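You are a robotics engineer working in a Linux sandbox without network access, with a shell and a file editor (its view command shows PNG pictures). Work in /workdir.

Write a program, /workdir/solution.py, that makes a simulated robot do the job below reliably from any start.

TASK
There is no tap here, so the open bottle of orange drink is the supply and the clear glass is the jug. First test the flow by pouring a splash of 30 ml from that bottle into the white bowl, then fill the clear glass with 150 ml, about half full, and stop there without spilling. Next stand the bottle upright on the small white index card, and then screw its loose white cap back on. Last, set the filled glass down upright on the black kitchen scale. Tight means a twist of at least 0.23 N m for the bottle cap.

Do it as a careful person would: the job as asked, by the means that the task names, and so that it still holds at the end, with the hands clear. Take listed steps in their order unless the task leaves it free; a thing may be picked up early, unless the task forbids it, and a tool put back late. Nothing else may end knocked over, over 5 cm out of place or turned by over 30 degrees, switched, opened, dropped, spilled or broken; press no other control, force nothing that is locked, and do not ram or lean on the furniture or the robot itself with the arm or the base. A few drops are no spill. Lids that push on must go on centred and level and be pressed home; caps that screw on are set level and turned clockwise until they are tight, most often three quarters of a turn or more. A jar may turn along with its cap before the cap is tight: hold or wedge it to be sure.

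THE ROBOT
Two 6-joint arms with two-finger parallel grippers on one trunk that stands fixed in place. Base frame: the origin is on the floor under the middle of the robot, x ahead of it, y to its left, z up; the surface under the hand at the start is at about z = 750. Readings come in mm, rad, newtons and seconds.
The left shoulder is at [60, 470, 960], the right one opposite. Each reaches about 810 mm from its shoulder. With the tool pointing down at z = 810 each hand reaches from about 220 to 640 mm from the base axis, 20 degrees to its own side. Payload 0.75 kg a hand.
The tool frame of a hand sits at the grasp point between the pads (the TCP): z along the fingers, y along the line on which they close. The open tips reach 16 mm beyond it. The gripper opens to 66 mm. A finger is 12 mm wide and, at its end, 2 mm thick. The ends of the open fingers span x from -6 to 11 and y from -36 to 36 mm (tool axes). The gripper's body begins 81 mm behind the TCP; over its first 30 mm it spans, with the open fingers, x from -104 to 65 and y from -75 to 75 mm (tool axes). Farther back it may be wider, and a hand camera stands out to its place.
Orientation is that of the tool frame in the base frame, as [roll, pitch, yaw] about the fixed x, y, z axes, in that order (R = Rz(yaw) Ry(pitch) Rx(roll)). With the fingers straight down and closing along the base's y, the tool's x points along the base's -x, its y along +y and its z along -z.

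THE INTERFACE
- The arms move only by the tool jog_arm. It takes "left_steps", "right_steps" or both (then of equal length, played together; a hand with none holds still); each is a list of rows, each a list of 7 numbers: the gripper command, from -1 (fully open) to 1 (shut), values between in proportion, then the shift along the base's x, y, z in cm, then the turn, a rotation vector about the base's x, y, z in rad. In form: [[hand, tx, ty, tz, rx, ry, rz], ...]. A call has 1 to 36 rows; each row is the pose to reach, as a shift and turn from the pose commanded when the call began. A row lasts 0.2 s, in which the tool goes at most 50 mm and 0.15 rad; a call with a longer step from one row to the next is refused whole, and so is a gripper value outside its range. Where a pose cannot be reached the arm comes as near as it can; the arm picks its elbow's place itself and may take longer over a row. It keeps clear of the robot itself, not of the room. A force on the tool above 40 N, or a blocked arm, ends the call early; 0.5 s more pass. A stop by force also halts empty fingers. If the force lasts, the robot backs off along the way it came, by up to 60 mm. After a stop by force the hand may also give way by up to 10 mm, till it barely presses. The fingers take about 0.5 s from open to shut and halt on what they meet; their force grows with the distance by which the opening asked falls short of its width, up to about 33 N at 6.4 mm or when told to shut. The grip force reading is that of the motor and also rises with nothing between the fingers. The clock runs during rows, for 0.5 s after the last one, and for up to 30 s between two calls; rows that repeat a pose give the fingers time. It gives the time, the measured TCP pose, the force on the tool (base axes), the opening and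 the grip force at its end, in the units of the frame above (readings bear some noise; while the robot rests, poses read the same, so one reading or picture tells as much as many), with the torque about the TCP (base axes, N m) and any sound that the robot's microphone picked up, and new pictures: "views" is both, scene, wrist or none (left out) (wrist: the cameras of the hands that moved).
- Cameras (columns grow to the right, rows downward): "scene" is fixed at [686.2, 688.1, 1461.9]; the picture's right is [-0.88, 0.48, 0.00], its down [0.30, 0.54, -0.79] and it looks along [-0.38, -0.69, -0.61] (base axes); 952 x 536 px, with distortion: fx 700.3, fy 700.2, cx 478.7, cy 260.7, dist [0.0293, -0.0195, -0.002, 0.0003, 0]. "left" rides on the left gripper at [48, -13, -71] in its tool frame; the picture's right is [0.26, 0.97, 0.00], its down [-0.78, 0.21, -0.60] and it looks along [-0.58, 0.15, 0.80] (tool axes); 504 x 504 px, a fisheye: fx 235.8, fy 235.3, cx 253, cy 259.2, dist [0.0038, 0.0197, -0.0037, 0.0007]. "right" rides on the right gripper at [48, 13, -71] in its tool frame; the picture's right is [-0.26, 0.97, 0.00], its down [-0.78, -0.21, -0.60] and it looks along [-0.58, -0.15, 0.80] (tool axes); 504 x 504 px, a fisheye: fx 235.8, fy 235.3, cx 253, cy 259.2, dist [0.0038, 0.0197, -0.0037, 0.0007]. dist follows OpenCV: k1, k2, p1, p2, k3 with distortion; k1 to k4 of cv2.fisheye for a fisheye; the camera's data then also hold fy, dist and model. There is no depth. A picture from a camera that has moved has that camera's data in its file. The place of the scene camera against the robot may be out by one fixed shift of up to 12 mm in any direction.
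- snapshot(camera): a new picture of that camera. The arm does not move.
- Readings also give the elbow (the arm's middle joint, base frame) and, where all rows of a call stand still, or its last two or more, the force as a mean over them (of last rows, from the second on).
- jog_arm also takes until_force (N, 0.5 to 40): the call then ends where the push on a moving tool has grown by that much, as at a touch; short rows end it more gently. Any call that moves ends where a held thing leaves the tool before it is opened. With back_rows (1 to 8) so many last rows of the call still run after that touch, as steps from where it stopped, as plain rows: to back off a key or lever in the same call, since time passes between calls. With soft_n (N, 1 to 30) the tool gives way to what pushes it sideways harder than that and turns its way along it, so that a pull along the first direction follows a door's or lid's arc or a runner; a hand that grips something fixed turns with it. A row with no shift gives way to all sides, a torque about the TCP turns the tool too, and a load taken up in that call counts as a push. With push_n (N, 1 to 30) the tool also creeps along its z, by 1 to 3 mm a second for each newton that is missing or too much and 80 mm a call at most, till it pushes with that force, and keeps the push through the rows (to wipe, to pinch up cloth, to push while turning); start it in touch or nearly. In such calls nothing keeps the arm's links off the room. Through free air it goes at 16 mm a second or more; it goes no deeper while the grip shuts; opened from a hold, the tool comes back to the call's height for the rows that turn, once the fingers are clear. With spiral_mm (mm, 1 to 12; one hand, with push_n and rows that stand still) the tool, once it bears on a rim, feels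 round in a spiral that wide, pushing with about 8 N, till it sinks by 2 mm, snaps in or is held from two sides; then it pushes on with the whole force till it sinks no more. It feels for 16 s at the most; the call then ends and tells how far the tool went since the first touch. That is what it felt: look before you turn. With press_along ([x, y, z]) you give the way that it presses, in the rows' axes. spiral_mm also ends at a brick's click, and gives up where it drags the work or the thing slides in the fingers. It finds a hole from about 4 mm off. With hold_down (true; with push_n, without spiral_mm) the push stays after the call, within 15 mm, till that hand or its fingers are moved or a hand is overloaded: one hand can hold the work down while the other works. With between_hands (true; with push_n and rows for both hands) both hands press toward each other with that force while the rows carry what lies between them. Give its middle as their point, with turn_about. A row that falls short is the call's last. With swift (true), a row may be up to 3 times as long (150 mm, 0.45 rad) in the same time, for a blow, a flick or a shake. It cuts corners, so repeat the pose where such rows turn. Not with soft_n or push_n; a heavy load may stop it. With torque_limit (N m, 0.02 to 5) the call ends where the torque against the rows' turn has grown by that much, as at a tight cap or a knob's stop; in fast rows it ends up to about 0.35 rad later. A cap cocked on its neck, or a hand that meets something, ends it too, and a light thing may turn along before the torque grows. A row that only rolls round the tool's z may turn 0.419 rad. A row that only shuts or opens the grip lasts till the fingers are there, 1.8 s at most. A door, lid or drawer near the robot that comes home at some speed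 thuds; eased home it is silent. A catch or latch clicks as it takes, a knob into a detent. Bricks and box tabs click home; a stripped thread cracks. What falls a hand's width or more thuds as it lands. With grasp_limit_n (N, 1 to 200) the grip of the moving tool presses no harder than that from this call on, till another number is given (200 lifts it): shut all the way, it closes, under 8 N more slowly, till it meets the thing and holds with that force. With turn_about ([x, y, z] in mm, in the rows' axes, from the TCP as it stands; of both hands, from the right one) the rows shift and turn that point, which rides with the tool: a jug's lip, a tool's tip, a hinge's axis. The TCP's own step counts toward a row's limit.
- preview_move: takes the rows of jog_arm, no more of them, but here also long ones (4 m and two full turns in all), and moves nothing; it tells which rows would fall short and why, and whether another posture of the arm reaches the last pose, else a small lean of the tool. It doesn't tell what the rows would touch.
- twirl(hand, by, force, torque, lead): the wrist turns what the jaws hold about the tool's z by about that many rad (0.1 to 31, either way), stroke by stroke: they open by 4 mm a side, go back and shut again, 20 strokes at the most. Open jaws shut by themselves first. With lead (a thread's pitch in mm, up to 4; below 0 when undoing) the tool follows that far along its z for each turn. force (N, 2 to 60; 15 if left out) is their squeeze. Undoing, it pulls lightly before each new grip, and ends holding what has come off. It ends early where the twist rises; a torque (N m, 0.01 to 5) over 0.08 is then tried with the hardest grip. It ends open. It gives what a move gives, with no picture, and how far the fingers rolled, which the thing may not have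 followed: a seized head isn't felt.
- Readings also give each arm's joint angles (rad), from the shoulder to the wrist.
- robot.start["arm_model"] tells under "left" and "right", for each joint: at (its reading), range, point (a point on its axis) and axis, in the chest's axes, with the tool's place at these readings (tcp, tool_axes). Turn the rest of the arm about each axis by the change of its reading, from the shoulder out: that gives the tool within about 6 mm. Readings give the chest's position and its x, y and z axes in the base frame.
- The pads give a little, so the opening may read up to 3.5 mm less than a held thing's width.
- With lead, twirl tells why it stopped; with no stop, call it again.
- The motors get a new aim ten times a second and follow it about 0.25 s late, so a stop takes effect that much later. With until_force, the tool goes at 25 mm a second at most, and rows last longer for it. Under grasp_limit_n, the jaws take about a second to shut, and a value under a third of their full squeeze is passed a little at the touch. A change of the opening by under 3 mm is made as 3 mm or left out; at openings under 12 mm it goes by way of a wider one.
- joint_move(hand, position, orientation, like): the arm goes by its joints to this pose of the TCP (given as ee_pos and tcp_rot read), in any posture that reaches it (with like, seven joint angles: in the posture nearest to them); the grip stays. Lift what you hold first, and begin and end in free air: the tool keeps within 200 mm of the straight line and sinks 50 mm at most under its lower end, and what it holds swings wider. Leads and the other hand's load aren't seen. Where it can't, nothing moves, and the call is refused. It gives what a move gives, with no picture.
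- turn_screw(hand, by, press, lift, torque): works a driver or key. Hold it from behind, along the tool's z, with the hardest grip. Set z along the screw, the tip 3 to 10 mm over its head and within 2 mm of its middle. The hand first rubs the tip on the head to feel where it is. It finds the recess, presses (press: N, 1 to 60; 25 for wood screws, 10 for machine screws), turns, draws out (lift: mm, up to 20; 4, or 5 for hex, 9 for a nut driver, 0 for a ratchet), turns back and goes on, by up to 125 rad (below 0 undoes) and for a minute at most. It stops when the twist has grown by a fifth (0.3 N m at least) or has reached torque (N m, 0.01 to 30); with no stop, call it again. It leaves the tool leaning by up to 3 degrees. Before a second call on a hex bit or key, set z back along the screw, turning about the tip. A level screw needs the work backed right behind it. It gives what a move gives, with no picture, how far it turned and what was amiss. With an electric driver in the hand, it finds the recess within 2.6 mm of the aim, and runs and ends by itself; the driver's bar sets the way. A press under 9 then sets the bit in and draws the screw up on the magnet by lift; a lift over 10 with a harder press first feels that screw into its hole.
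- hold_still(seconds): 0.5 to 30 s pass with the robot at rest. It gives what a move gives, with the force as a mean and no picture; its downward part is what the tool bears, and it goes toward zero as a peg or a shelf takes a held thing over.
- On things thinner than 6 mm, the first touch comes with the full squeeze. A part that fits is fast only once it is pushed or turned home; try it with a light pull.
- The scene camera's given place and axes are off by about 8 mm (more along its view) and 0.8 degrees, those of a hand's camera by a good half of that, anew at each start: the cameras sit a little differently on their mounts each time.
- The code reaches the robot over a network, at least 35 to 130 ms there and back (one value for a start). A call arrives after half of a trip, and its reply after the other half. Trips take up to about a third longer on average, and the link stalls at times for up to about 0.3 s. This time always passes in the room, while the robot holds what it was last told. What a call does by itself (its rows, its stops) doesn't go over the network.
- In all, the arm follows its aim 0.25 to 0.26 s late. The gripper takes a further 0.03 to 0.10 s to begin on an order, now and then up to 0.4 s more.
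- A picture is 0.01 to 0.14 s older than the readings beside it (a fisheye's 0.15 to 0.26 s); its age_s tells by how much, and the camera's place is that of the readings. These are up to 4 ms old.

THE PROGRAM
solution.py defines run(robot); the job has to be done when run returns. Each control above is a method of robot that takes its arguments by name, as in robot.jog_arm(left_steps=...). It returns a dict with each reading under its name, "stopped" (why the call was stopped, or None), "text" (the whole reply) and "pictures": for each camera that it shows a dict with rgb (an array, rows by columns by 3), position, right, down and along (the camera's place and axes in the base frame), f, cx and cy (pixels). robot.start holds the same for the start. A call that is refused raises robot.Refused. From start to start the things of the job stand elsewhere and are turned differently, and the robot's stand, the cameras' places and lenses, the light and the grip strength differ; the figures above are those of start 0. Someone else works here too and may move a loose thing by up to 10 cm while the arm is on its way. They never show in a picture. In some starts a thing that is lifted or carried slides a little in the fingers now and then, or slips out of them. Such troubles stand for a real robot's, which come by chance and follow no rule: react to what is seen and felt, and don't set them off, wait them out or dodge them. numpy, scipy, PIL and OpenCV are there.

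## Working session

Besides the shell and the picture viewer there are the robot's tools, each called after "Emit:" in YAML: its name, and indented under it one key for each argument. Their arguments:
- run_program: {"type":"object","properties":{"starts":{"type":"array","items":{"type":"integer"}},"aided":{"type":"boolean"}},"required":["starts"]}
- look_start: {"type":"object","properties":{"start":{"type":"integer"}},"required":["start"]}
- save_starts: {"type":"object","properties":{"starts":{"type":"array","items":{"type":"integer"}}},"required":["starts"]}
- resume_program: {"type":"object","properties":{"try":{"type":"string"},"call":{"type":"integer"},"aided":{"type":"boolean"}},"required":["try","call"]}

Start 0 reads:
t: 0.0
left_ee_pos: [260.4, 128.4, 1115.5]
left_tcp_rot: [3.131, -0.005, -3.141]
left_ft_force: [0.0, -0.8, -0.3]
left_wrist_torque: [-0.01, 0.04, 0.0]
left_grip_width: 65.9
left_grip_force: 0.0
left_joint angles: [1.04, 0.159, 0.0, 1.18, 0.0, 1.813, 1.04]
left_elbow: [114.0, 378.0, 1246.7]
right_ee_pos: [271.9, -100.7, 1109.3]
right_tcp_rot: [-3.131, -0.007, -3.14]
right_ft_force: [0.8, 0.4, 0.2]
right_wrist_torque: [0.01, -0.01, 0.02]
right_grip_width: 65.9
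right_grip_force: 0.0
right_joint angles: [1.049, 0.272, 0.0, 1.042, 0.002, 1.84, 1.047]
right_elbow: [129.1, -350.0, 1233.0]
chest position: [-0.1, 0.1, 960.1]
chest axes: [[1.0, 0.0, 0.0], [0.0, 1.0, 0.0], [0.0, 0.0, 1.0]]
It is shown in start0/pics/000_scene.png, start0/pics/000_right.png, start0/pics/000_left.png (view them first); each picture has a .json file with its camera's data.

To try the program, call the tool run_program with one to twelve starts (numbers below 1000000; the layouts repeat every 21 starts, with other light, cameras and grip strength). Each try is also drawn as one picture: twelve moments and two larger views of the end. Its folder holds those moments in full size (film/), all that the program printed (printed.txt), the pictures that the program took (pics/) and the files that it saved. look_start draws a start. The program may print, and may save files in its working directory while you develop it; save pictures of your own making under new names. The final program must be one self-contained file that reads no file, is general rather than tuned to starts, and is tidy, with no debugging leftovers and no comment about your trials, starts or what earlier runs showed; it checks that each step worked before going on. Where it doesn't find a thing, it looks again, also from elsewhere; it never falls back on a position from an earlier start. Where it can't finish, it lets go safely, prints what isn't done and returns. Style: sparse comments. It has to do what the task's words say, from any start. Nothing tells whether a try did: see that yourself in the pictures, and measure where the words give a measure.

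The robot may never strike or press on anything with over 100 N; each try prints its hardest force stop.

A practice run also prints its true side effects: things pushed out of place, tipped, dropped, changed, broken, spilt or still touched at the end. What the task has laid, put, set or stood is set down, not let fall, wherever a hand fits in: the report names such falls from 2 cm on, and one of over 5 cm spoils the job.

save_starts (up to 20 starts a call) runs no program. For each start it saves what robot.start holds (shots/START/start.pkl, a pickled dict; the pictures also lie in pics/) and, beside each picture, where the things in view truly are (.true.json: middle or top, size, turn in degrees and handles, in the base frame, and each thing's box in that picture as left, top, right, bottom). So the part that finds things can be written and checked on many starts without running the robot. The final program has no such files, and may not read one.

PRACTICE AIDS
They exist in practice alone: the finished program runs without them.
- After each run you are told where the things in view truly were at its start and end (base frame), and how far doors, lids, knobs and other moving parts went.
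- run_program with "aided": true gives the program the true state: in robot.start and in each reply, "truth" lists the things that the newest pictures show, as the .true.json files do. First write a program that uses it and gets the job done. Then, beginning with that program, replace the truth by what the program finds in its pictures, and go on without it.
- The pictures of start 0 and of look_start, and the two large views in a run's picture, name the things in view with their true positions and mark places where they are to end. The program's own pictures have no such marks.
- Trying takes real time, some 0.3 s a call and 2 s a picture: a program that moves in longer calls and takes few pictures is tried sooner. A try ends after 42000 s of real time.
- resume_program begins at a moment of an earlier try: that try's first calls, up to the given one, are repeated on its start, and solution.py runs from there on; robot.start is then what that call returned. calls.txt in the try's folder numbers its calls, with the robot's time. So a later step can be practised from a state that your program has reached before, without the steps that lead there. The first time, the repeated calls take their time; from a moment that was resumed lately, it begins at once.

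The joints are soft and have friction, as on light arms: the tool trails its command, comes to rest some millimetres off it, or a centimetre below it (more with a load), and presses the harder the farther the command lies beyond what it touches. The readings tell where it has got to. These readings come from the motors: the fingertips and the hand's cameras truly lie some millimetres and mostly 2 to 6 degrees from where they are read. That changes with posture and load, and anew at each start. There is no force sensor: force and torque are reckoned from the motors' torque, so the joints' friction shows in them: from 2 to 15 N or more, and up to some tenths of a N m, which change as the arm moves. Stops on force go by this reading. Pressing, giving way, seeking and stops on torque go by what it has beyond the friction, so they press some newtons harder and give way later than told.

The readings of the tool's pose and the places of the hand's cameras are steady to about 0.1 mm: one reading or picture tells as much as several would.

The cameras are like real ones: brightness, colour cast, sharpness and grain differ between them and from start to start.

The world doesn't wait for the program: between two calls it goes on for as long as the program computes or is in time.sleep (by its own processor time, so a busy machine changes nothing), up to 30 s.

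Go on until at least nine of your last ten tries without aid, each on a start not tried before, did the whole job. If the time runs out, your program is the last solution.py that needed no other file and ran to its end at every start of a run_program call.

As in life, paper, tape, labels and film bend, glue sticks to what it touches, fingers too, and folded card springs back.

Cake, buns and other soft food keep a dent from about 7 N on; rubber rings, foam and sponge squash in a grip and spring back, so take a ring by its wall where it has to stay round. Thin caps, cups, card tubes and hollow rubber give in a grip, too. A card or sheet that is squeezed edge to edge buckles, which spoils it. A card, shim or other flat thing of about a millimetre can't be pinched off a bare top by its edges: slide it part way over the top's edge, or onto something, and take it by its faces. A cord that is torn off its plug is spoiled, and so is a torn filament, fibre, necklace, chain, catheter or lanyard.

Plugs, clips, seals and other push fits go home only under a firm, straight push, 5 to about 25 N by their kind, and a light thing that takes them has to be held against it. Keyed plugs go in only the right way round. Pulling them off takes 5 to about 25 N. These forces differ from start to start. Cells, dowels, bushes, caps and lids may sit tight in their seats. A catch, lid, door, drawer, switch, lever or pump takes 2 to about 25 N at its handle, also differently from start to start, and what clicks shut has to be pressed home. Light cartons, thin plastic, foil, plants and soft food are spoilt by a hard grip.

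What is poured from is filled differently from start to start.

```bash
cd /workdir; ls -laR . | head -50; cat start0/pics/*.json; nproc; free -g; python3 -c "import cv2, scipy, numpy; print(cv2.__version__, scipy.__version__, numpy.__version__)"; pip list 2>/dev/null
```

```text
.:
total 16
drwxr-xr-x  4 agent agent 4096 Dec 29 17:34 .
drwxr-xr-x 22 root  root  4096 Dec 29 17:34 ..
drwxr-xr-x  2 agent agent 4096 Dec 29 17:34 pics
drwxr-xr-x  3 agent agent 4096 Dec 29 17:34 start0

./pics:
total 8
drwxr-xr-x 2 agent agent 4096 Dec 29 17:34 .
drwxr-xr-x 4 agent agent 4096 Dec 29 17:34 ..

./start0:
total 12
drwxr-xr-x 3 agent agent 4096 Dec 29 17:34 .
drwxr-xr-x 4 agent agent 4096 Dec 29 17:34 ..
drwxr-xr-x 2 agent agent 4096 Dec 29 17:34 pics

./start0/pics:
total 1508
drwxr-xr-x 2 agent agent   4096 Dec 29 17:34 .
drwxr-xr-x 3 agent agent   4096 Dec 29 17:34 ..
-rw-r--r-- 1 agent agent    271 Jan  1  1970 000_left.json
-rw-r--r-- 1 agent agent 398697 Jan  1  1970 000_left.png
-rw-r--r-- 1 agent agent    274 Jan  1  1970 000_right.json
-rw-r--r-- 1 agent agent 332068 Jan  1  1970 000_right.png
-rw-r--r-- 1 agent agent    273 Jan  1  1970 000_scene.json
-rw-r--r-- 1 agent agent 782613 Jan  1  1970 000_scene.png
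{"position": [211.3, 115.5, 1186.2], "right": [-0.2549, 0.9669, 0.011], "down": [0.7799, 0.1988, 0.5935], "along": [0.5717, 0.1599, -0.8047], "f": 235.8, "cx": 253.0, "cy": 259.2, "fy": 235.3, "dist": [0.0038, 0.0197, -0.0037, 0.0007], "model": "fisheye", "age_s": 0.218}{"position": [224.8, -87.6, 1180.5], "right": [0.2556, 0.9667, -0.0125], "down": [0.7804, -0.1987, 0.5928], "along": [0.5706, -0.1614, -0.8052], "f": 235.8, "cx": 253.0, "cy": 259.2, "fy": 235.3, "dist": [0.0038, 0.0197, -0.0037, 0.0007], "model": "fisheye", "age_s": 0.207}{"position": [686.2, 688.1, 1461.9], "right": [-0.875, 0.4842, 0.0], "down": [0.2972, 0.5371, -0.7895], "along": [-0.3823, -0.6907, -0.6138], "f": 700.3, "cx": 478.7, "cy": 260.7, "fy": 700.2, "dist": [0.0293, -0.0195, -0.002, 0.0003, 0], "model": "radial", "age_s": 0.075}2
               total        used        free      shared  buff/cache   available
Mem:               3           0           3           0           0           3
Swap:              0           0           0
4.12.0 1.16.1 2.3.5
```

View /workdir/start0/pics/000_scene.png

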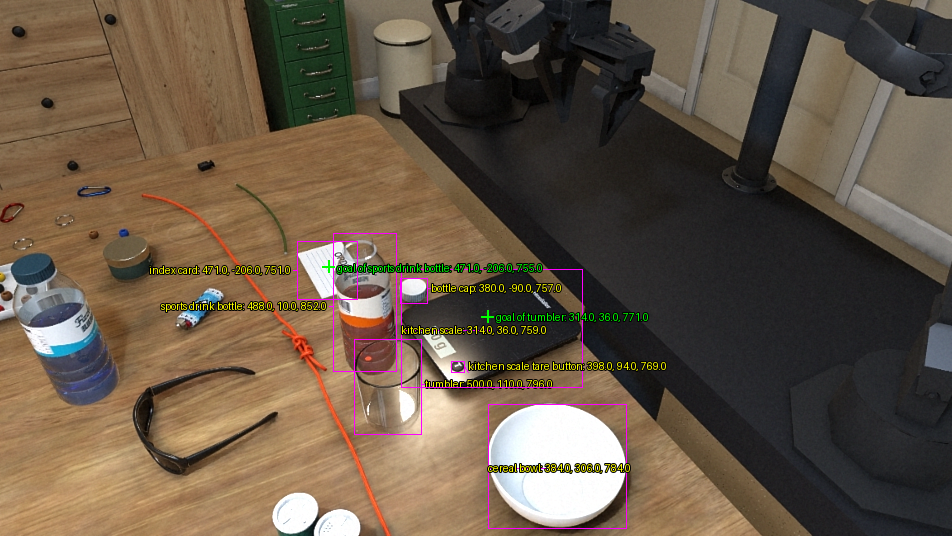

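View /workdir/start0/pics/000_right.png

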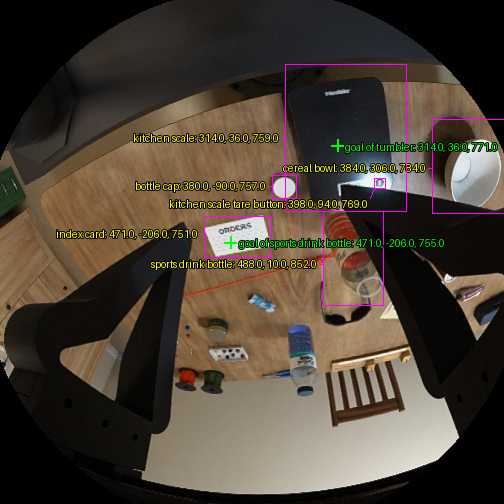

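View /workdir/start0/pics/000_left.png

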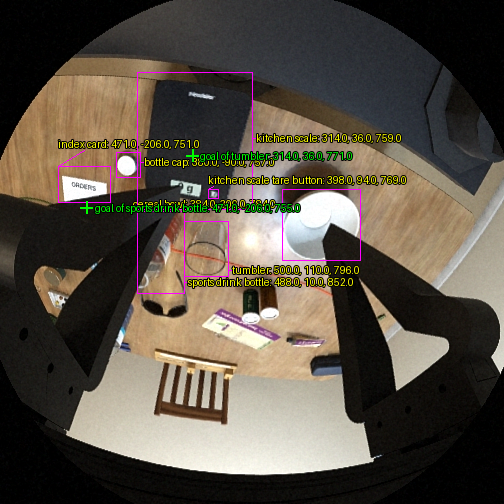

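Emit:
save_starts:
  starts: [0,1,2,3,4,5,6,7,8,9,10,11,12,13,14,15,16,17,18,19]

```text
shots/0: start.pkl, pics/000_scene.true.json, pics/000_right.true.json, pics/000_left.true.json
shots/1: start.pkl, pics/000_scene.true.json, pics/000_right.true.json, pics/000_left.true.json
shots/2: start.pkl, pics/000_scene.true.json, pics/000_right.true.json, pics/000_left.true.json
shots/3: start.pkl, pics/000_scene.true.json, pics/000_right.true.json, pics/000_left.true.json
shots/4: start.pkl, pics/000_scene.true.json, pics/000_right.true.json, pics/000_left.true.json
shots/5: start.pkl, pics/000_scene.true.json, pics/000_right.true.json, pics/000_left.true.json
shots/6: start.pkl, pics/000_scene.true.json, pics/000_right.true.json, pics/000_left.true.json
shots/7: start.pkl, pics/000_scene.true.json, pics/000_right.true.json, pics/000_left.true.json
shots/8: start.pkl, pics/000_scene.true.json, pics/000_right.true.json, pics/000_left.true.json
shots/9: start.pkl, pics/000_scene.true.json, pics/000_right.true.json, pics/000_left.true.json
shots/10: start.pkl, pics/000_scene.true.json, pics/000_right.true.json, pics/000_left.true.json
shots/11: start.pkl, pics/000_scene.true.json, pics/000_right.true.json, pics/000_left.true.json
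shots/12: start.pkl, pics/000_scene.true.json, pics/000_right.true.json, pics/000_left.true.json
shots/13: start.pkl, pics/000_scene.true.json, pics/000_right.true.json, pics/000_left.true.json
shots/14: start.pkl, pics/000_scene.true.json, pics/000_right.true.json, pics/000_left.true.json
shots/15: start.pkl, pics/000_scene.true.json, pics/000_right.true.json, pics/000_left.true.json
shots/16: start.pkl, pics/000_scene.true.json, pics/000_right.true.json, pics/000_left.true.json
shots/17: start.pkl, pics/000_scene.true.json, pics/000_right.true.json, pics/000_left.true.json
shots/18: start.pkl, pics/000_scene.true.json, pics/000_right.true.json, pics/000_left.true.json
shots/19: start.pkl, pics/000_scene.true.json, pics/000_right.true.json, pics/000_left.true.json
```

```bash
cd /workdir; ls -R shots/0; cat shots/0/pics/000_scene.true.json; python3 -c "
import pickle
d=pickle.load(open('shots/0/start.pkl','rb'))
for k,v in d.items():
    if k=='pictures':
        for c,p in v.items():
            print(c,{a:(b if a!='rgb' else b.shape) for a,b in p.items()})
    else: print(k,':',v)
"
```

```text
shots/0:
pics
start.pkl

shots/0/pics:
000_left.json
000_left.png
000_left.true.json
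000_right.json
000_right.png
000_right.true.json
000_scene.json
000_scene.png
000_scene.true.json
{"time_s": 0.0, "things": [{"name": "sports drink bottle", "centre": [488.0, 10.0, 852.0], "size": [71.0, 71.0, 204.0], "yaw": -11.0, "tilt": 0, "foot_top_z": [750.0, 954.0], "box": [333, 233, 396, 371]}, {"name": "cereal bowl", "centre": [384.0, 306.0, 784.0], "size": [150.0, 148.0, 68.0], "yaw": 13.0, "tilt": 0, "foot_top_z": [750.0, 818.0], "box": [488, 404, 626, 528]}, {"name": "tumbler", "centre": [500.0, 110.0, 796.0], "size": [80.0, 78.0, 92.0], "yaw": 180.0, "tilt": 0, "foot_top_z": [750.0, 842.0], "box": [354, 339, 421, 434]}, {"name": "index card", "centre": [471.0, -206.0, 751.0], "size": [127.0, 76.0, 2.0], "yaw": 90.0, "tilt": 0, "foot_top_z": [750.0, 752.0], "box": [297, 241, 357, 299]}, {"name": "kitchen scale", "centre": [314.0, 36.0, 759.0], "size": [170.0, 220.0, 18.0], "yaw": 92.0, "tilt": 0, "foot_top_z": [750.0, 768.0], "box": [401, 269, 582, 387]}, {"name": "bottle cap", "centre": [380.0, -90.0, 757.0], "size": [41.0, 41.0, 15.0], "yaw": -90.0, "tilt": 0, "foot_top_z": [750.0, 765.0], "box": [400, 278, 427, 303]}, {"name": "kitchen scale tare button", "centre": [398.0, 94.0, 769.0], "handles": [[398.0, 94.0, 771.0]], "moves": "slides", "axis": [0.0, 0.0, -1.0], "now": -0.0, "shut_open": [0.0, 2.0], "box": [451, 361, 464, 372]}]}stopped : None
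text : t: 0.0
left_ee_pos: [260.4, 128.4, 1115.5]
left_tcp_rot: [3.131, -0.005, -3.141]
left_ft_force: [0.0, -0.8, -0.3]
left_wrist_torque: [-0.01, 0.04, 0.0]
left_grip_width: 65.9
left_grip_force: 0.0
left_joint angles: [1.04, 0.159, 0.0, 1.18, 0.0, 1.813, 1.04]
left_elbow: [114.0, 378.0, 1246.7]
right_ee_pos: [271.9, -100.7, 1109.3]
right_tcp_rot: [-3.131, -0.007, -3.14]
right_ft_force: [0.8, 0.4, 0.2]
right_wrist_torque: [0.01, -0.01, 0.02]
right_grip_width: 65.9
right_grip_force: 0.0
right_joint angles: [1.049, 0.272, 0.0, 1.042, 0.002, 1.84, 1.047]
right_elbow: [129.1, -350.0, 1233.0]
chest position: [-0.1, 0.1, 960.1]
chest axes: [[1.0, 0.0, 0.0], [0.0, 1.0, 0.0], [0.0, 0.0, 1.0]]
t : 0.0
left_ee_pos : [260.4, 128.4, 1115.5]
left_tcp_rot : [3.131, -0.005, -3.141]
left_ft_force : [0.0, -0.8, -0.3]
left_wrist_torque : [-0.01, 0.04, 0.0]
left_grip_width : 65.9
left_grip_force : 0.0
left_joint angles : [1.04, 0.159, 0.0, 1.18, 0.0, 1.813, 1.04]
left_elbow : [114.0, 378.0, 1246.7]
right_ee_pos : [271.9, -100.7, 1109.3]
right_tcp_rot : [-3.131, -0.007, -3.14]
right_ft_force : [0.8, 0.4, 0.2]
right_wrist_torque : [0.01, -0.01, 0.02]
right_grip_width : 65.9
right_grip_force : 0.0
right_joint angles : [1.049, 0.272, 0.0, 1.042, 0.002, 1.84, 1.047]
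right_elbow : [129.1, -350.0, 1233.0]
chest position : [-0.1, 0.1, 960.1]
chest axes : [[1.0, 0.0, 0.0], [0.0, 1.0, 0.0], [0.0, 0.0, 1.0]]
scene {'position': array([ 686.2,  688.1, 1461.9]), 'right': array([-0.875 ,  0.4842,  0.    ]), 'down': array([ 0.2972,  0.5371, -0.7895]), 'along': array([-0.3823, -0.6907, -0.6138]), 'f': 700.3, 'cx': 478.7, 'cy': 260.7, 'fy': 700.2, 'dist': array([ 0.0293, -0.0195, -0.002 ,  0.0003,  0.    ]), 'model': 'radial', 'age_s': 0.075, 'rgb': (536, 952, 3)}
right {'position': array([ 224.8,  -87.6, 1180.5]), 'right': array([ 0.2556,  0.9667, -0.0125]), 'down': array([ 0.7804, -0.1987,  0.5928]), 'along': array([ 0.5706, -0.1614, -0.8052]), 'f': 235.8, 'cx': 253.0, 'cy': 259.2, 'fy': 235.3, 'dist': array([ 0.0038,  0.0197, -0.0037,  0.0007]), 'model': 'fisheye', 'age_s': 0.207, 'rgb': (504, 504, 3)}
left {'position': array([ 211.3,  115.5, 1186.2]), 'right': array([-0.2549,  0.9669,  0.011 ]), 'down': array([0.7799, 0.1988, 0.5935]), 'along': array([ 0.5717,  0.1599, -0.8047]), 'f': 235.8, 'cx': 253.0, 'cy': 259.2, 'fy': 235.3, 'dist': array([ 0.0038,  0.0197, -0.0037,  0.0007]), 'model': 'fisheye', 'age_s': 0.218, 'rgb': (504, 504, 3)}
arm_model : {'left': {'at': [1.04039, 0.1597, 0.0, 1.18072, 0.00035, 1.8141, 1.03987], 'range': [[-3.05433, 3.05433], [-1.81514, 1.22173], [0.0, 0.0], [0.03491, 3.10669], [-3.05433, 3.05433], [-1.8326, 2.19911], [-3.05433, 3.05433]], 'point': [[60.0, 470.0, -48.0], [60.0, 470.0, 0.0], [60.0, 470.0, 0.0], [113.9, 378.2, 286.7], [212.4, 210.2, 332.4], [261.6, 126.2, 355.2], [260.9, 127.3, 250.5]], 'axis': [[0.0, 0.0, -1.0], [0.8626, 0.5059, 0.0], [0.0, 0.0, 0.0], [0.8626, 0.5059, 0.0], [-0.4925, 0.8398, -0.2284], [0.8626, 0.5058, -0.0004], [0.0068, -0.0108, 0.9999]], 'slides': [False, False, False, False, False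, False, False], 'tcp': [260.3, 128.4, 155.5], 'tool_axes': [[-1.0, -0.0002, 0.006], [-0.0001, 0.9999, 0.0108], [-0.006, 0.0108, -0.9999]]}, 'right': {'at': [1.04929, 0.27245, 0.0, 1.04231, 0.00227, 1.8394, 1.04755], 'range': [[-3.05433, 3.05433], [-1.81514, 1.22173], [0.0, 0.0], [0.03491, 3.10669], [-3.05433, 3.05433], [-1.8326, 2.19911], [-3.05433, 3.05433]], 'point': [[60.0, -470.0, -48.1], [60.0, -470.0, 0.0], [60.0, -470.0, 0.0], [128.8, -350.3, 272.9], [225.2, -182.5, 323.6], [273.4, -98.7, 348.9], [272.5, -99.7, 244.2]], 'axis': [[0.0, 0.0, 1.0], [-0.8671, 0.4982, 0.0], [0.0, 0.0, 0.0], [-0.8671, 0.4982, 0.0], [0.4819, 0.8388, 0.2533], [-0.8674, 0.4977, 0.0022], [-0.0081, -0.0097, -0.9999]], 'slides': [False, False, False, False, False, False, False], 'tcp': [271.8, -100.6, 149.2], 'tool_axes': [[-1.0, -0.0015, 0.0074], [-0.0015, 1.0, -0.0097], [-0.0073, -0.0097, -0.9999]]}}
```

Emit:
save_starts:
  starts: [20,21,22,23,24,25,26,27,28,29,30,31,32,33,34,35,36,37,38,39]

```text
shots/20: start.pkl, pics/000_scene.true.json, pics/000_right.true.json, pics/000_left.true.json
shots/21: start.pkl, pics/000_scene.true.json, pics/000_right.true.json, pics/000_left.true.json
shots/22: start.pkl, pics/000_scene.true.json, pics/000_right.true.json, pics/000_left.true.json
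shots/23: start.pkl, pics/000_scene.true.json, pics/000_right.true.json, pics/000_left.true.json
shots/24: start.pkl, pics/000_scene.true.json, pics/000_right.true.json, pics/000_left.true.json
shots/25: start.pkl, pics/000_scene.true.json, pics/000_right.true.json, pics/000_left.true.json
shots/26: start.pkl, pics/000_scene.true.json, pics/000_right.true.json, pics/000_left.true.json
shots/27: start.pkl, pics/000_scene.true.json, pics/000_right.true.json, pics/000_left.true.json
shots/28: start.pkl, pics/000_scene.true.json, pics/000_right.true.json, pics/000_left.true.json
shots/29: start.pkl, pics/000_scene.true.json, pics/000_right.true.json, pics/000_left.true.json
shots/30: start.pkl, pics/000_scene.true.json, pics/000_right.true.json, pics/000_left.true.json
shots/31: start.pkl, pics/000_scene.true.json, pics/000_right.true.json, pics/000_left.true.json
shots/32: start.pkl, pics/000_scene.true.json, pics/000_right.true.json, pics/000_left.true.json
shots/33: start.pkl, pics/000_scene.true.json, pics/000_right.true.json, pics/000_left.true.json
shots/34: start.pkl, pics/000_scene.true.json, pics/000_right.true.json, pics/000_left.true.json
shots/35: start.pkl, pics/000_scene.true.json, pics/000_right.true.json, pics/000_left.true.json
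shots/36: start.pkl, pics/000_scene.true.json, pics/000_right.true.json, pics/000_left.true.json
shots/37: start.pkl, pics/000_scene.true.json, pics/000_right.true.json, pics/000_left.true.json
shots/38: start.pkl, pics/000_scene.true.json, pics/000_right.true.json, pics/000_left.true.json
shots/39: start.pkl, pics/000_scene.true.json, pics/000_right.true.json, pics/000_left.true.json
```

```bash
cd /workdir; mkdir -p dev view; cat > dev/lay.py <<'E'
import json,pickle,numpy as np,cv2
for s in range(40):
    d=pickle.load(open(f'shots/{s}/start.pkl','rb'))
    th={}
    for c in ['scene','left','right']:
        for t in json.load(open(f'shots/{s}/pics/000_{c}.true.json'))['things']:
            th.setdefault(t['name'],t)
    print(s,'cam',d['scene']['position'],round(d['scene']['f']),d['scene']['rgb'].shape, 'L',d['left_ee_pos'],'R',d['right_ee_pos'],d['chest position'])
    for n,t in th.items():
        if 'size' in t: print('    ',n,t['centre'],t['size'],t['yaw'],t['foot_top_z'])
for k in range(4):
    ims=[]
    for s in range(k*6,k*6+6):
        d=pickle.load(open(f'shots/{s}/start.pkl','rb'))
        im=cv2.resize(d['scene']['rgb'][:,:,::-1],(952,536)).copy()
        cv2.putText(im,str(s),(10,30),0,1,(0,255,255),2)
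        ims.append(im)
    cv2.imwrite(f'view/m{k}.jpg',np.vstack([np.hstack(ims[i:i+2]) for i in (0,2,4)]))
E
python3 dev/lay.py | head -160
```

```text
Traceback (most recent call last):
  File "/workdir/dev/lay.py", line 8, in <module>
    print(s,'cam',d['scene']['position'],round(d['scene']['f']),d['scene']['rgb'].shape, 'L',d['left_ee_pos'],'R',d['right_ee_pos'],d['chest position'])
                  ~^^^^^^^^^
KeyError: 'scene'
```

```bash
cd /workdir; sed -i "s/d\['scene'\]/d['pictures']['scene']/g" dev/lay.py; python3 dev/lay.py | head -160
```

```text
0 cam [ 686.2  688.1 1461.9] 700 (536, 952, 3) L [260.4, 128.4, 1115.5] R [271.9, -100.7, 1109.3] [-0.1, 0.1, 960.1]
     sports drink bottle [488.0, 10.0, 852.0] [71.0, 71.0, 204.0] -11.0 [750.0, 954.0]
     cereal bowl [384.0, 306.0, 784.0] [150.0, 148.0, 68.0] 13.0 [750.0, 818.0]
     tumbler [500.0, 110.0, 796.0] [80.0, 78.0, 92.0] 180.0 [750.0, 842.0]
     index card [471.0, -206.0, 751.0] [127.0, 76.0, 2.0] 90.0 [750.0, 752.0]
     kitchen scale [314.0, 36.0, 759.0] [170.0, 220.0, 18.0] 92.0 [750.0, 768.0]
     bottle cap [380.0, -90.0, 757.0] [41.0, 41.0, 15.0] -90.0 [750.0, 765.0]
1 cam [ 774.4 -541.9 1939.4] 732 (536, 952, 3) L [263.3, 122.6, 1086.5] R [307.5, -176.7, 1117.5] [-0.1, -0.2, 960.0]
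     sports drink bottle [504.0, -92.0, 852.0] [71.0, 71.0, 204.0] 81.0 [750.0, 954.0]
     cereal bowl [391.0, 302.0, 784.0] [150.0, 148.0, 68.0] -125.0 [750.0, 818.0]
     tumbler [512.0, 10.0, 796.0] [80.0, 78.0, 92.0] -7.0 [750.0, 842.0]
     index card [480.0, -200.0, 751.0] [127.0, 76.0, 2.0] -90.0 [750.0, 752.0]
     kitchen scale [332.0, 57.0, 759.0] [170.0, 220.0, 18.0] -7.0 [750.0, 768.0]
     bottle cap [380.0, -140.0, 757.0] [41.0, 41.0, 15.0] -90.0 [750.0, 765.0]
2 cam [ 813.4  640.7 1488.8] 732 (536, 952, 3) L [264.6, 120.0, 1099.3] R [280.8, -72.3, 1059.4] [-0.2, 0.0, 960.1]
     sports drink bottle [493.0, -27.0, 852.0] [71.0, 71.0, 204.0] 30.0 [750.0, 954.0]
     cereal bowl [347.0, 347.0, 784.0] [150.0, 148.0, 68.0] -168.0 [750.0, 818.0]
     tumbler [488.0, 177.0, 796.0] [80.0, 78.0, 92.0] -16.0 [750.0, 842.0]
     index card [496.0, -176.0, 751.0] [127.0, 76.0, 2.0] -75.0 [750.0, 752.0]
     kitchen scale [340.0, 73.0, 759.0] [170.0, 220.0, 18.0] 0.0 [750.0, 768.0]
     bottle cap [380.0, -90.0, 757.0] [41.0, 41.0, 15.0] -90.0 [750.0, 765.0]
3 cam [ 280.  -848.2 1677.1] 732 (536, 952, 3) L [312.9, 166.9, 1111.7] R [364.6, -668.9, 1046.6] [-0.0, -0.2, 960.1]
     sports drink bottle [539.0, 12.0, 852.0] [71.0, 71.0, 204.0] -9.0 [750.0, 954.0]
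     cereal bowl [369.0, 358.0, 784.0] [150.0, 148.0, 68.0] 36.0 [750.0, 818.0]
     tumbler [536.0, 209.0, 796.0] [80.0, 78.0, 92.0] -169.0 [750.0, 842.0]
     index card [527.0, -141.0, 751.0] [127.0, 76.0, 2.0] 92.0 [750.0, 752.0]
     kitchen scale [365.0, 120.0, 759.0] [170.0, 220.0, 18.0] -90.0 [750.0, 768.0]
     cord lock [635.0, -569.0, 756.0] [16.0, 12.0, 20.0] -75.0 [750.0, 762.0]
     bottle cap [430.0, -40.0, 757.0] [41.0, 41.0, 15.0] -90.0 [750.0, 765.0]
4 cam [ 661.9 -594.7 1512.3] 572 (536, 952, 3) L [264.2, 119.3, 1117.4] R [312.7, -166.0, 1059.9] [-0.0, -0.0, 960.0]
     sports drink bottle [561.0, -68.0, 852.0] [71.0, 71.0, 204.0] 3.0 [750.0, 954.0]
     cereal bowl [474.0, 212.0, 784.0] [150.0, 148.0, 68.0] -2.0 [750.0, 818.0]
     tumbler [552.0, 79.0, 796.0] [80.0, 78.0, 92.0] -87.0 [750.0, 842.0]
     index card [545.0, -216.0, 751.0] [127.0, 76.0, 2.0] 94.0 [750.0, 752.0]
     kitchen scale [365.0, 20.0, 759.0] [170.0, 220.0, 18.0] -90.0 [750.0, 768.0]
     bottle cap [430.0, -140.0, 757.0] [41.0, 41.0, 15.0] -90.0 [750.0, 765.0]
5 cam [ 889.8  253.9 1602.5] 732 (536, 952, 3) L [312.8, 167.0, 1083.7] R [324.9, -140.4, 1060.5] [-0.0, -0.0, 959.9]
     sports drink bottle [505.0, -25.0, 852.0] [71.0, 71.0, 204.0] -94.0 [750.0, 954.0]
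     cereal bowl [436.0, 287.0, 784.0] [150.0, 148.0, 68.0] 77.0 [750.0, 818.0]
     tumbler [481.0, 66.0, 796.0] [80.0, 78.0, 92.0] 179.0 [750.0, 842.0]
     index card [501.0, -176.0, 751.0] [127.0, 76.0, 2.0] -88.0 [750.0, 752.0]
     kitchen scale [289.0, 66.0, 759.0] [170.0, 220.0, 18.0] 177.0 [750.0, 768.0]
     bottle cap [380.0, -90.0, 757.0] [41.0, 41.0, 15.0] -90.0 [750.0, 765.0]
     shaker lid [626.0, 286.0, 831.0] [44.0, 44.0, 6.0] -52.0 [828.0, 834.0]
6 cam [ 909.5  -62.1 1610.6] 679 (536, 952, 3) L [328.2, 132.9, 1059.8] R [270.0, -104.9, 1060.7] [0.0, -0.1, 960.0]
     sports drink bottle [482.0, -35.0, 852.0] [71.0, 71.0, 204.0] -169.0 [750.0, 954.0]
     cereal bowl [385.0, 287.0, 784.0] [150.0, 148.0, 68.0] 4.0 [750.0, 818.0]
     tumbler [487.0, 79.0, 796.0] [80.0, 78.0, 92.0] -84.0 [750.0, 842.0]
     index card [476.0, -203.0, 751.0] [127.0, 76.0, 2.0] -16.0 [750.0, 752.0]
     kitchen scale [315.0, 70.0, 759.0] [170.0, 220.0, 18.0] -90.0 [750.0, 768.0]
     bottle cap [380.0, -90.0, 757.0] [41.0, 41.0, 15.0] -90.0 [750.0, 765.0]
     shaker lid [627.0, 285.0, 831.0] [44.0, 44.0, 6.0] -52.0 [828.0, 834.0]
     pepper shaker [627.0, 285.0, 791.0] [42.0, 42.0, 82.0] -52.0 [750.0, 831.0]
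     salt shaker [656.0, 248.0, 791.0] [42.0, 42.0, 82.0] -70.0 [750.0, 831.0]
7 cam [1106.9 -462.9 1541.1] 710 (536, 952, 3) L [302.8, 183.8, 1083.7] R [364.0, -671.3, 1048.5] [-0.1, 0.1, 960.0]
     sports drink bottle [543.0, 34.0, 852.0] [71.0, 71.0, 204.0] 25.0 [750.0, 954.0]
     cereal bowl [447.0, 344.0, 784.0] [150.0, 148.0, 68.0] -22.0 [750.0, 818.0]
     tumbler [543.0, 183.0, 796.0] [80.0, 78.0, 92.0] 89.0 [750.0, 842.0]
     index card [532.0, -135.0, 751.0] [127.0, 76.0, 2.0] 3.0 [750.0, 752.0]
     kitchen scale [345.0, 102.0, 759.0] [170.0, 220.0, 18.0] 84.0 [750.0, 768.0]
     cord lock [635.0, -569.0, 756.0] [16.0, 12.0, 20.0] -75.0 [750.0, 762.0]
     bottle cap [430.0, -40.0, 757.0] [41.0, 41.0, 15.0] -90.0 [750.0, 765.0]
8 cam [ 897.2  525.8 1464.5] 732 (536, 952, 3) L [322.6, 146.1, 1060.9] R [326.6, -137.4, 1060.0] [-0.1, -0.1, 959.9]
     sports drink bottle [499.0, -95.0, 852.0] [71.0, 71.0, 204.0] 1.0 [750.0, 954.0]
     cereal bowl [391.0, 320.0, 784.0] [150.0, 148.0, 68.0] -108.0 [750.0, 818.0]
     tumbler [497.0, 17.0, 796.0] [80.0, 78.0, 92.0] 162.0 [750.0, 842.0]
     index card [480.0, -200.0, 751.0] [127.0, 76.0, 2.0] -90.0 [750.0, 752.0]
     kitchen scale [333.0, 32.0, 759.0] [170.0, 220.0, 18.0] -4.0 [750.0, 768.0]
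     bottle cap [380.0, -140.0, 757.0] [41.0, 41.0, 15.0] -90.0 [750.0, 765.0]
     shaker lid [627.0, 235.0, 831.0] [44.0, 44.0, 6.0] -52.0 [828.0, 834.0]
     pepper shaker [627.0, 235.0, 791.0] [42.0, 42.0, 82.0] -52.0 [750.0, 831.0]
     salt shaker [656.0, 198.0, 791.0] [42.0, 42.0, 82.0] -70.0 [750.0, 831.0]
9 cam [ 977.9 -102.7 1597.5] 645 (536, 952, 3) L [273.1, 99.5, 1110.0] R [269.3, -108.0, 1112.1] [-0.0, 0.1, 960.0]
     sports drink bottle [560.0, -40.0, 852.0] [71.0, 71.0, 204.0] -90.0 [750.0, 954.0]
     cereal bowl [528.0, 340.0, 784.0] [150.0, 148.0, 68.0] 87.0 [750.0, 818.0]
     tumbler [532.0, 61.0, 796.0] [80.0, 78.0, 92.0] 6.0 [750.0, 842.0]
     index card [547.0, -183.0, 751.0] [127.0, 76.0, 2.0] 100.0 [750.0, 752.0]
     kitchen scale [350.0, 84.0, 759.0] [170.0, 220.0, 18.0] 160.0 [750.0, 768.0]
     bottle cap [430.0, -90.0, 757.0] [41.0, 41.0, 15.0] -90.0 [750.0, 765.0]
10 cam [-149.4 -999.2 1903.3] 732 (536, 952, 3) L [308.7, 174.4, 1115.6] R [340.6, -702.8, 1066.8] [0.0, -0.3, 960.0]
     sports drink bottle [545.0, -39.0, 852.0] [71.0, 71.0, 204.0] 24.0 [750.0, 954.0]
     cereal bowl [463.0, 281.0, 784.0] [150.0, 148.0, 68.0] -96.0 [750.0, 818.0]
     tumbler [523.0, 130.0, 796.0] [80.0, 78.0, 92.0] -39.0 [750.0, 842.0]
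     index card [530.0, -150.0, 751.0] [127.0, 76.0, 2.0] -90.0 [750.0, 752.0]
     kitchen scale [340.0, 67.0, 759.0] [170.0, 220.0, 18.0] 3.0 [750.0, 768.0]
     cord lock [635.0, -619.0, 756.0] [16.0, 12.0, 20.0] -75.0 [750.0, 762.0]
11 cam [1266.2 -332.9 1730.1] 732 (536, 952, 3) L [358.7, 216.2, 1060.6] R [275.8, -88.9, 1094.6] [-0.2, 0.1, 960.0]
     sports drink bottle [554.0, -6.0, 852.0] [71.0, 71.0, 204.0] -169.0 [750.0, 954.0]
     cereal bowl [488.0, 333.0, 784.0] [150.0, 148.0, 68.0] -19.0 [750.0, 818.0]
     tumbler [540.0, 90.0, 796.0] [80.0, 78.0, 92.0] -90.0 [750.0, 842.0]
     index card [553.0, -183.0, 751.0] [127.0, 76.0, 2.0] -96.0 [750.0, 752.0]
     kitchen scale [386.0, 69.0, 759.0] [170.0, 220.0, 18.0] 171.0 [750.0, 768.0]
     bottle cap [430.0, -90.0, 757.0] [41.0, 41.0, 15.0] -90.0 [750.0, 765.0]
     shaker lid [676.0, 286.0, 831.0] [44.0, 44.0, 6.0] -52.0 [828.0, 834.0]
     pepper shaker [676.0, 286.0, 791.0] [42.0, 42.0, 82.0] -52.0 [750.0, 831.0]
     salt shaker [706.0, 248.0, 791.0] [42.0, 42.0, 82.0] -70.0 [750.0, 831.0]
12 cam [ 607.8 -636.2 1523.5] 550 (536, 952, 3) L [261.1, 125.9, 1114.7] R [274.0, -93.8, 1060.3] [-0.0, 0.1, 960.0]
     sports drink bottle [481.0, -28.0, 852.0] [71.0, 71.0, 204.0] -91.0 [750.0, 954.0]
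     cereal bowl [338.0, 252.0, 784.0] [150.0, 148.0, 68.0] 100.0 [750.0, 818.0]
     tumbler [490.0, 94.0, 796.0] [80.0, 78.0, 92.0] 102.0 [750.0, 842.0]
     index card [476.0, -255.0, 751.0] [127.0, 76.0, 2.0] -44.0 [750.0, 752.0]
     kitchen scale [337.0, 27.0, 759.0] [170.0, 220.0, 18.0] 0.0 [750.0, 768.0]
     bottle cap [380.0, -140.0, 757.0] [41.0, 41.0, 15.0] -90.0 [750.0, 765.0]
13 cam [ 670.7 -482.5 1530.8] 601 (536, 952, 3) L [261.7, 125.4, 1102.9] R [276.3, -86.8, 1059.1] [-0.1, 0.1, 959.9]
     sports drink bottle [494.0, 0.0, 852.0] [71.0, 71.0, 204.0] -2.0 [750.0, 954.0]
     cereal bowl [412.0, 361.0, 784.0] [150.0, 148.0, 68.0] 0.0 [750.0, 818.0]
     tumbler [490.0, 126.0, 796.0] [80.0, 78.0, 92.0] -88.0 [750.0, 842.0]
     index card [477.0, -167.0, 751.0] [127.0, 76.0, 2.0] -92.0 [750.0, 752.0]
     kitchen scale [315.0, 70.0, 759.0] [170.0, 220.0, 18.0] -90.0 [750.0, 768.0]
     bottle cap [380.0, -90.0, 757.0] [41.0, 41.0, 15.0] -90.0 [750.0, 765.0]
14 cam [ 771.3  347.4 1663.4] 732 (536, 952, 3) L [303.2, 184.3, 1112.3] R [327.6, -135.7, 1059.9] [0.0, -0.1, 960.0]
     sports drink bottle [484.0, -39.0, 852.0] [71.0, 71.0, 204.0] -99.0 [750.0, 954.0]
     cereal bowl [347.0, 278.0, 784.0] [150.0, 148.0, 68.0] -10.0 [750.0, 818.0]
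     tumbler [504.0, 136.0, 796.0] [80.0, 78.0, 92.0] 14.0 [750.0, 842.0]
     index card [476.0, -197.0, 751.0] [127.0, 76.0, 2.0] -62.0 [750.0, 752.0]
     kitchen scale [315.0, 70.0, 759.0] [170.0, 220.0, 18.0] -90.0 [750.0, 768.0]
     bottle cap [380.0, -90.0, 757.0] [41.0, 41.0, 15.0] -90.0 [750.0, 765.0]
     shaker lid [627.0, 285.0, 831.0] [44.0, 44.0, 6.0] -52.0 [828.0, 834.0]
15 cam [ 981.2  323.  1471.9] 732 (536, 952, 3) L [311.7, 168.9, 1060.4] R [275.7, -88.5, 1059.8] [0.0, 0.0, 960.0]
     sports drink bottle [510.0, 10.0, 852.0] [71.0, 71.0, 204.0] -90.0 [750.0, 954.0]
     cereal bowl [416.0, 350.0, 784.0] [150.0, 148.0, 68.0] 176.0 [750.0, 818.0]
     tumbler [506.0, 189.0, 796.0] [80.0, 78.0, 92.0] 76.0 [750.0, 842.0]
     index card [480.0, -100.0, 751.0] [127.0, 76.0, 2.0] -90.0 [750.0, 752.0]
     kitchen scale [315.0, 120.0, 759.0] [170.0, 220.0, 18.0] -90.0 [750.0, 768.0]
     bottle cap [380.0, -40.0, 757.0] [41.0, 41.0, 15.0] -90.0 [750.0, 765.0]
     shaker lid [626.0, 336.0, 831.0] [44.0, 44.0, 6.0] -52.0 [828.0, 834.0]
     pepper shaker [626.0, 336.0, 791.0] [42.0, 42.0, 82.0] -52.0 [750.0, 831.0]
16 cam [ 303.6  730.5 1484.7] 488 (536, 952, 3) L [357.8, 216.8, 1060.5] R [338.2, -705.1, 1048.1] [0.1, 0.1, 960.3]
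     sports drink bottle [510.0, -40.0, 852.0] [71.0, 71.0, 204.0] -90.0 [750.0, 954.0]
     cereal bowl [343.0, 316.0, 784.0] [150.0, 148.0, 68.0] 158.0 [750.0, 818.0]
     tumbler [499.0, 81.0, 796.0] [80.0, 78.0, 92.0] -139.0 [750.0, 842.0]
     index card [480.0, -150.0, 751.0] [127.0, 76.0, 2.0] -90.0 [750.0, 752.0]
     kitchen scale [315.0, 70.0, 759.0] [170.0, 220.0, 18.0] -90.0 [750.0, 768.0]
     shaker lid [626.0, 286.0, 831.0] [44.0, 44.0, 6.0] -52.0 [828.0, 834.0]
     pepper shaker [626.0, 286.0, 791.0] [42.0, 42.0, 82.0] -52.0 [750.0, 831.0]
     cord lock [585.0, -619.0, 756.0] [16.0, 12.0, 20.0] -75.0 [750.0, 762.0]
     salt shaker [656.0, 248.0, 791.0] [42.0, 42.0, 82.0] -70.0 [750.0, 831.0]
     bottle cap [380.0, -90.0, 757.0] [41.0, 41.0, 15.0] -90.0 [750.0, 765.0]
17 cam [ 749.6 -313.3 1661.7] 618 (536, 952, 3) L [298.4, 191.2, 1089.5] R [283.7, -60.5, 1059.9] [-0.0, -0.0, 959.8]
     sports drink bottle [537.0, 33.0, 852.0] [71.0, 71.0, 204.0] -8.0 [750.0, 954.0]
     cereal bowl [410.0, 394.0, 784.0] [150.0, 148.0, 68.0] 110.0 [750.0, 818.0]
     tumbler [548.0, 156.0, 796.0] [80.0, 78.0, 92.0] -96.0 [750.0, 842.0]
     index card [525.0, -142.0, 751.0] [127.0, 76.0, 2.0] -145.0 [750.0, 752.0]
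     kitchen scale [356.0, 126.0, 759.0] [170.0, 220.0, 18.0] -76.0 [750.0, 768.0]
     bottle cap [430.0, -40.0, 757.0] [41.0, 41.0, 15.0] -90.0 [750.0, 765.0]
18 cam [ 676.5  583.4 1639. ] 666 (536, 952, 3) L [265.1, 118.8, 1091.6] R [269.6, -107.4, 1103.5] [-0.1, -0.2, 960.0]
     sports drink bottle [508.0, 5.0, 852.0] [71.0, 71.0, 204.0] 96.0 [750.0, 954.0]
     cereal bowl [388.0, 385.0, 784.0] [150.0, 148.0, 68.0] 88.0 [750.0, 818.0]
     tumbler [503.0, 121.0, 796.0] [80.0, 78.0, 92.0] -103.0 [750.0, 842.0]
     index card [480.0, -150.0, 751.0] [127.0, 76.0, 2.0] -90.0 [750.0, 752.0]
     kitchen scale [335.0, 65.0, 759.0] [170.0, 220.0, 18.0] -8.0 [750.0, 768.0]
     bottle cap [380.0, -90.0, 757.0] [41.0, 41.0, 15.0] -90.0 [750.0, 765.0]
19 cam [ 781.3 -354.8 1559.3] 611 (536, 952, 3) L [379.4, 255.7, 1060.0] R [285.1, -52.9, 1094.7] [-0.0, -0.0, 960.1]
     sports drink bottle [491.0, 7.0, 852.0] [71.0, 71.0, 204.0] -10.0 [750.0, 954.0]
     cereal bowl [420.0, 397.0, 784.0] [150.0, 148.0, 68.0] 93.0 [750.0, 818.0]
     tumbler [499.0, 132.0, 796.0] [80.0, 78.0, 92.0] -137.0 [750.0, 842.0]
     index card [480.0, -149.0, 751.0] [127.0, 76.0, 2.0] 93.0 [750.0, 752.0]
     kitchen scale [331.0, 129.0, 759.0] [170.0, 220.0, 18.0] 0.0 [750.0, 768.0]
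     shaker lid [627.0, 335.0, 831.0] [44.0, 44.0, 6.0] -52.0 [828.0, 834.0]
     bottle cap [380.0, -40.0, 757.0] [41.0, 41.0, 15.0] -90.0 [750.0, 765.0]Traceback (most recent call last):
  File "/workdir/dev/lay.py", line 8, in <module>
    print(s,'cam',d['pictures']['scene']['position'],round(d['pictures']['scene']['f']),d['pictures']['scene']['rgb'].shape, 'L',d['left_ee_pos'],'R',d['right_ee_pos'],d['chest position'])
    ~~~~~^^^^^^^^^^^^^^^^^^^^^^^^^^^^^^^^^^^^^^^^^^^^^^^^^^^^^^^^^^^^^^^^^^^^^^^^^^^^^^^^^^^^^^^^^^^^^^^^^^^^^^^^^^^^^^^^^^^^^^^^^^^^^^^^^^^^^^^^^^^^^^^^^^^^^^^^^^^^^^^^^^^^^^^^^^^^^^^^^^^
BrokenPipeError: [Errno 32] Broken pipe
```

```bash
cd /workdir; python3 dev/lay.py > dev/lay.txt; sed -n 160,215p dev/lay.txt
```

```text
     bottle cap [380.0, -40.0, 757.0] [41.0, 41.0, 15.0] -90.0 [750.0, 765.0]
     pepper shaker [627.0, 335.0, 791.0] [42.0, 42.0, 82.0] -52.0 [750.0, 831.0]
     salt shaker [656.0, 298.0, 791.0] [42.0, 42.0, 82.0] -70.0 [750.0, 831.0]
20 cam [ 856.6   -1.7 1688.1] 732 (536, 952, 3) L [316.1, 160.7, 1060.1] R [313.2, -165.8, 1114.0] [0.2, 0.2, 960.0]
     sports drink bottle [496.0, -29.0, 852.0] [71.0, 71.0, 204.0] -4.0 [750.0, 954.0]
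     cereal bowl [384.0, 258.0, 784.0] [150.0, 148.0, 68.0] -143.0 [750.0, 818.0]
     tumbler [515.0, 80.0, 796.0] [80.0, 78.0, 92.0] 1.0 [750.0, 842.0]
     index card [473.0, -246.0, 751.0] [127.0, 76.0, 2.0] 152.0 [750.0, 752.0]
     kitchen scale [315.0, 20.0, 759.0] [170.0, 220.0, 18.0] -90.0 [750.0, 768.0]
     bottle cap [380.0, -140.0, 757.0] [41.0, 41.0, 15.0] -90.0 [750.0, 765.0]
     shaker lid [627.0, 235.0, 831.0] [44.0, 44.0, 6.0] -52.0 [828.0, 834.0]
     pepper shaker [627.0, 235.0, 791.0] [42.0, 42.0, 82.0] -52.0 [750.0, 831.0]
     salt shaker [656.0, 198.0, 791.0] [42.0, 42.0, 82.0] -70.0 [750.0, 831.0]
21 cam [ 876.6 -150.  1609.2] 677 (536, 952, 3) L [318.0, 156.2, 1059.9] R [277.1, -84.3, 1059.7] [0.0, -0.2, 960.1]
     sports drink bottle [488.0, 10.0, 852.0] [71.0, 71.0, 204.0] -11.0 [750.0, 954.0]
     cereal bowl [384.0, 306.0, 784.0] [150.0, 148.0, 68.0] 12.0 [750.0, 818.0]
     tumbler [500.0, 110.0, 796.0] [80.0, 78.0, 92.0] 180.0 [750.0, 842.0]
     index card [471.0, -206.0, 751.0] [127.0, 76.0, 2.0] 90.0 [750.0, 752.0]
     kitchen scale [314.0, 36.0, 759.0] [170.0, 220.0, 18.0] 92.0 [750.0, 768.0]
     bottle cap [380.0, -90.0, 757.0] [41.0, 41.0, 15.0] -90.0 [750.0, 765.0]
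     shaker lid [627.0, 285.0, 831.0] [44.0, 44.0, 6.0] -52.0 [828.0, 834.0]
     pepper shaker [627.0, 285.0, 791.0] [42.0, 42.0, 82.0] -52.0 [750.0, 831.0]
     salt shaker [656.0, 248.0, 791.0] [42.0, 42.0, 82.0] -70.0 [750.0, 831.0]
22 cam [ 886.  -428.4 1425.1] 608 (536, 952, 3) L [274.7, 93.1, 1059.4] R [329.3, -131.1, 1060.1] [0.0, 0.2, 959.8]
     sports drink bottle [504.0, -92.0, 852.0] [71.0, 71.0, 204.0] 81.0 [750.0, 954.0]
     cereal bowl [391.0, 302.0, 784.0] [150.0, 148.0, 68.0] -125.0 [750.0, 818.0]
     tumbler [512.0, 10.0, 796.0] [80.0, 78.0, 92.0] -7.0 [750.0, 842.0]
     index card [480.0, -200.0, 751.0] [127.0, 76.0, 2.0] -90.0 [750.0, 752.0]
     kitchen scale [332.0, 57.0, 759.0] [170.0, 220.0, 18.0] -6.0 [750.0, 768.0]
     bottle cap [380.0, -140.0, 757.0] [41.0, 41.0, 15.0] -90.0 [750.0, 765.0]
     shaker lid [626.0, 236.0, 831.0] [44.0, 44.0, 6.0] -52.0 [828.0, 834.0]
23 cam [ 722.1 -278.4 1687.8] 589 (536, 952, 3) L [318.7, 155.2, 1059.5] R [273.5, -97.3, 1097.0] [0.0, -0.1, 960.1]
     sports drink bottle [493.0, -27.0, 852.0] [71.0, 71.0, 204.0] 30.0 [750.0, 954.0]
     cereal bowl [347.0, 347.0, 784.0] [150.0, 148.0, 68.0] -168.0 [750.0, 818.0]
     tumbler [488.0, 177.0, 796.0] [80.0, 78.0, 92.0] -16.0 [750.0, 842.0]
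     index card [496.0, -176.0, 751.0] [127.0, 76.0, 2.0] -75.0 [750.0, 752.0]
     kitchen scale [340.0, 73.0, 759.0] [170.0, 220.0, 18.0] 0.0 [750.0, 768.0]
     bottle cap [380.0, -90.0, 757.0] [41.0, 41.0, 15.0] -90.0 [750.0, 765.0]
     shaker lid [627.0, 285.0, 831.0] [44.0, 44.0, 6.0] -52.0 [828.0, 834.0]
     pepper shaker [627.0, 285.0, 791.0] [42.0, 42.0, 82.0] -52.0 [750.0, 831.0]
     salt shaker [656.0, 248.0, 791.0] [42.0, 42.0, 82.0] -70.0 [750.0, 831.0]
24 cam [ 168.8 -830.3 1676. ] 484 (536, 952, 3) L [304.1, 181.9, 1084.8] R [364.5, -669.2, 1046.1] [-0.0, -0.1, 960.1]
     sports drink bottle [539.0, 12.0, 852.0] [71.0, 71.0, 204.0] -9.0 [750.0, 954.0]
     cereal bowl [369.0, 358.0, 784.0] [150.0, 148.0, 68.0] 36.0 [750.0, 818.0]
     tumbler [536.0, 209.0, 796.0] [80.0, 78.0, 92.0] -169.0 [750.0, 842.0]
     index card [527.0, -141.0, 751.0] [127.0, 76.0, 2.0] 92.0 [750.0, 752.0]
     kitchen scale [365.0, 120.0, 759.0] [170.0, 220.0, 18.0] -90.0 [750.0, 768.0]
     cord lock [635.0, -569.0, 756.0] [16.0, 12.0, 20.0] -75.0 [750.0, 762.0]
     bottle cap [430.0, -40.0, 757.0] [41.0, 41.0, 15.0] -90.0 [750.0, 765.0]
25 cam [1324.3 -156.7 1683.1] 732 (536, 952, 3) L [276.1, 89.5, 1100.9] R [312.3, -167.8, 1117.5] [-0.1, 0.1, 960.1]
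     sports drink bottle [561.0, -68.0, 852.0] [71.0, 71.0, 204.0] 3.0 [750.0, 954.0]
     cereal bowl [474.0, 212.0, 784.0] [150.0, 148.0, 68.0] -2.0 [750.0, 818.0]
     tumbler [552.0, 79.0, 796.0] [80.0, 78.0, 92.0] -87.0 [750.0, 842.0]
     index card [545.0, -216.0, 751.0] [127.0, 76.0, 2.0] 93.0 [750.0, 752.0]
     kitchen scale [365.0, 20.0, 759.0] [170.0, 220.0, 18.0] -90.0 [750.0, 768.0]
     bottle cap [430.0, -140.0, 757.0] [41.0, 41.0, 15.0] -90.0 [750.0, 765.0]
```

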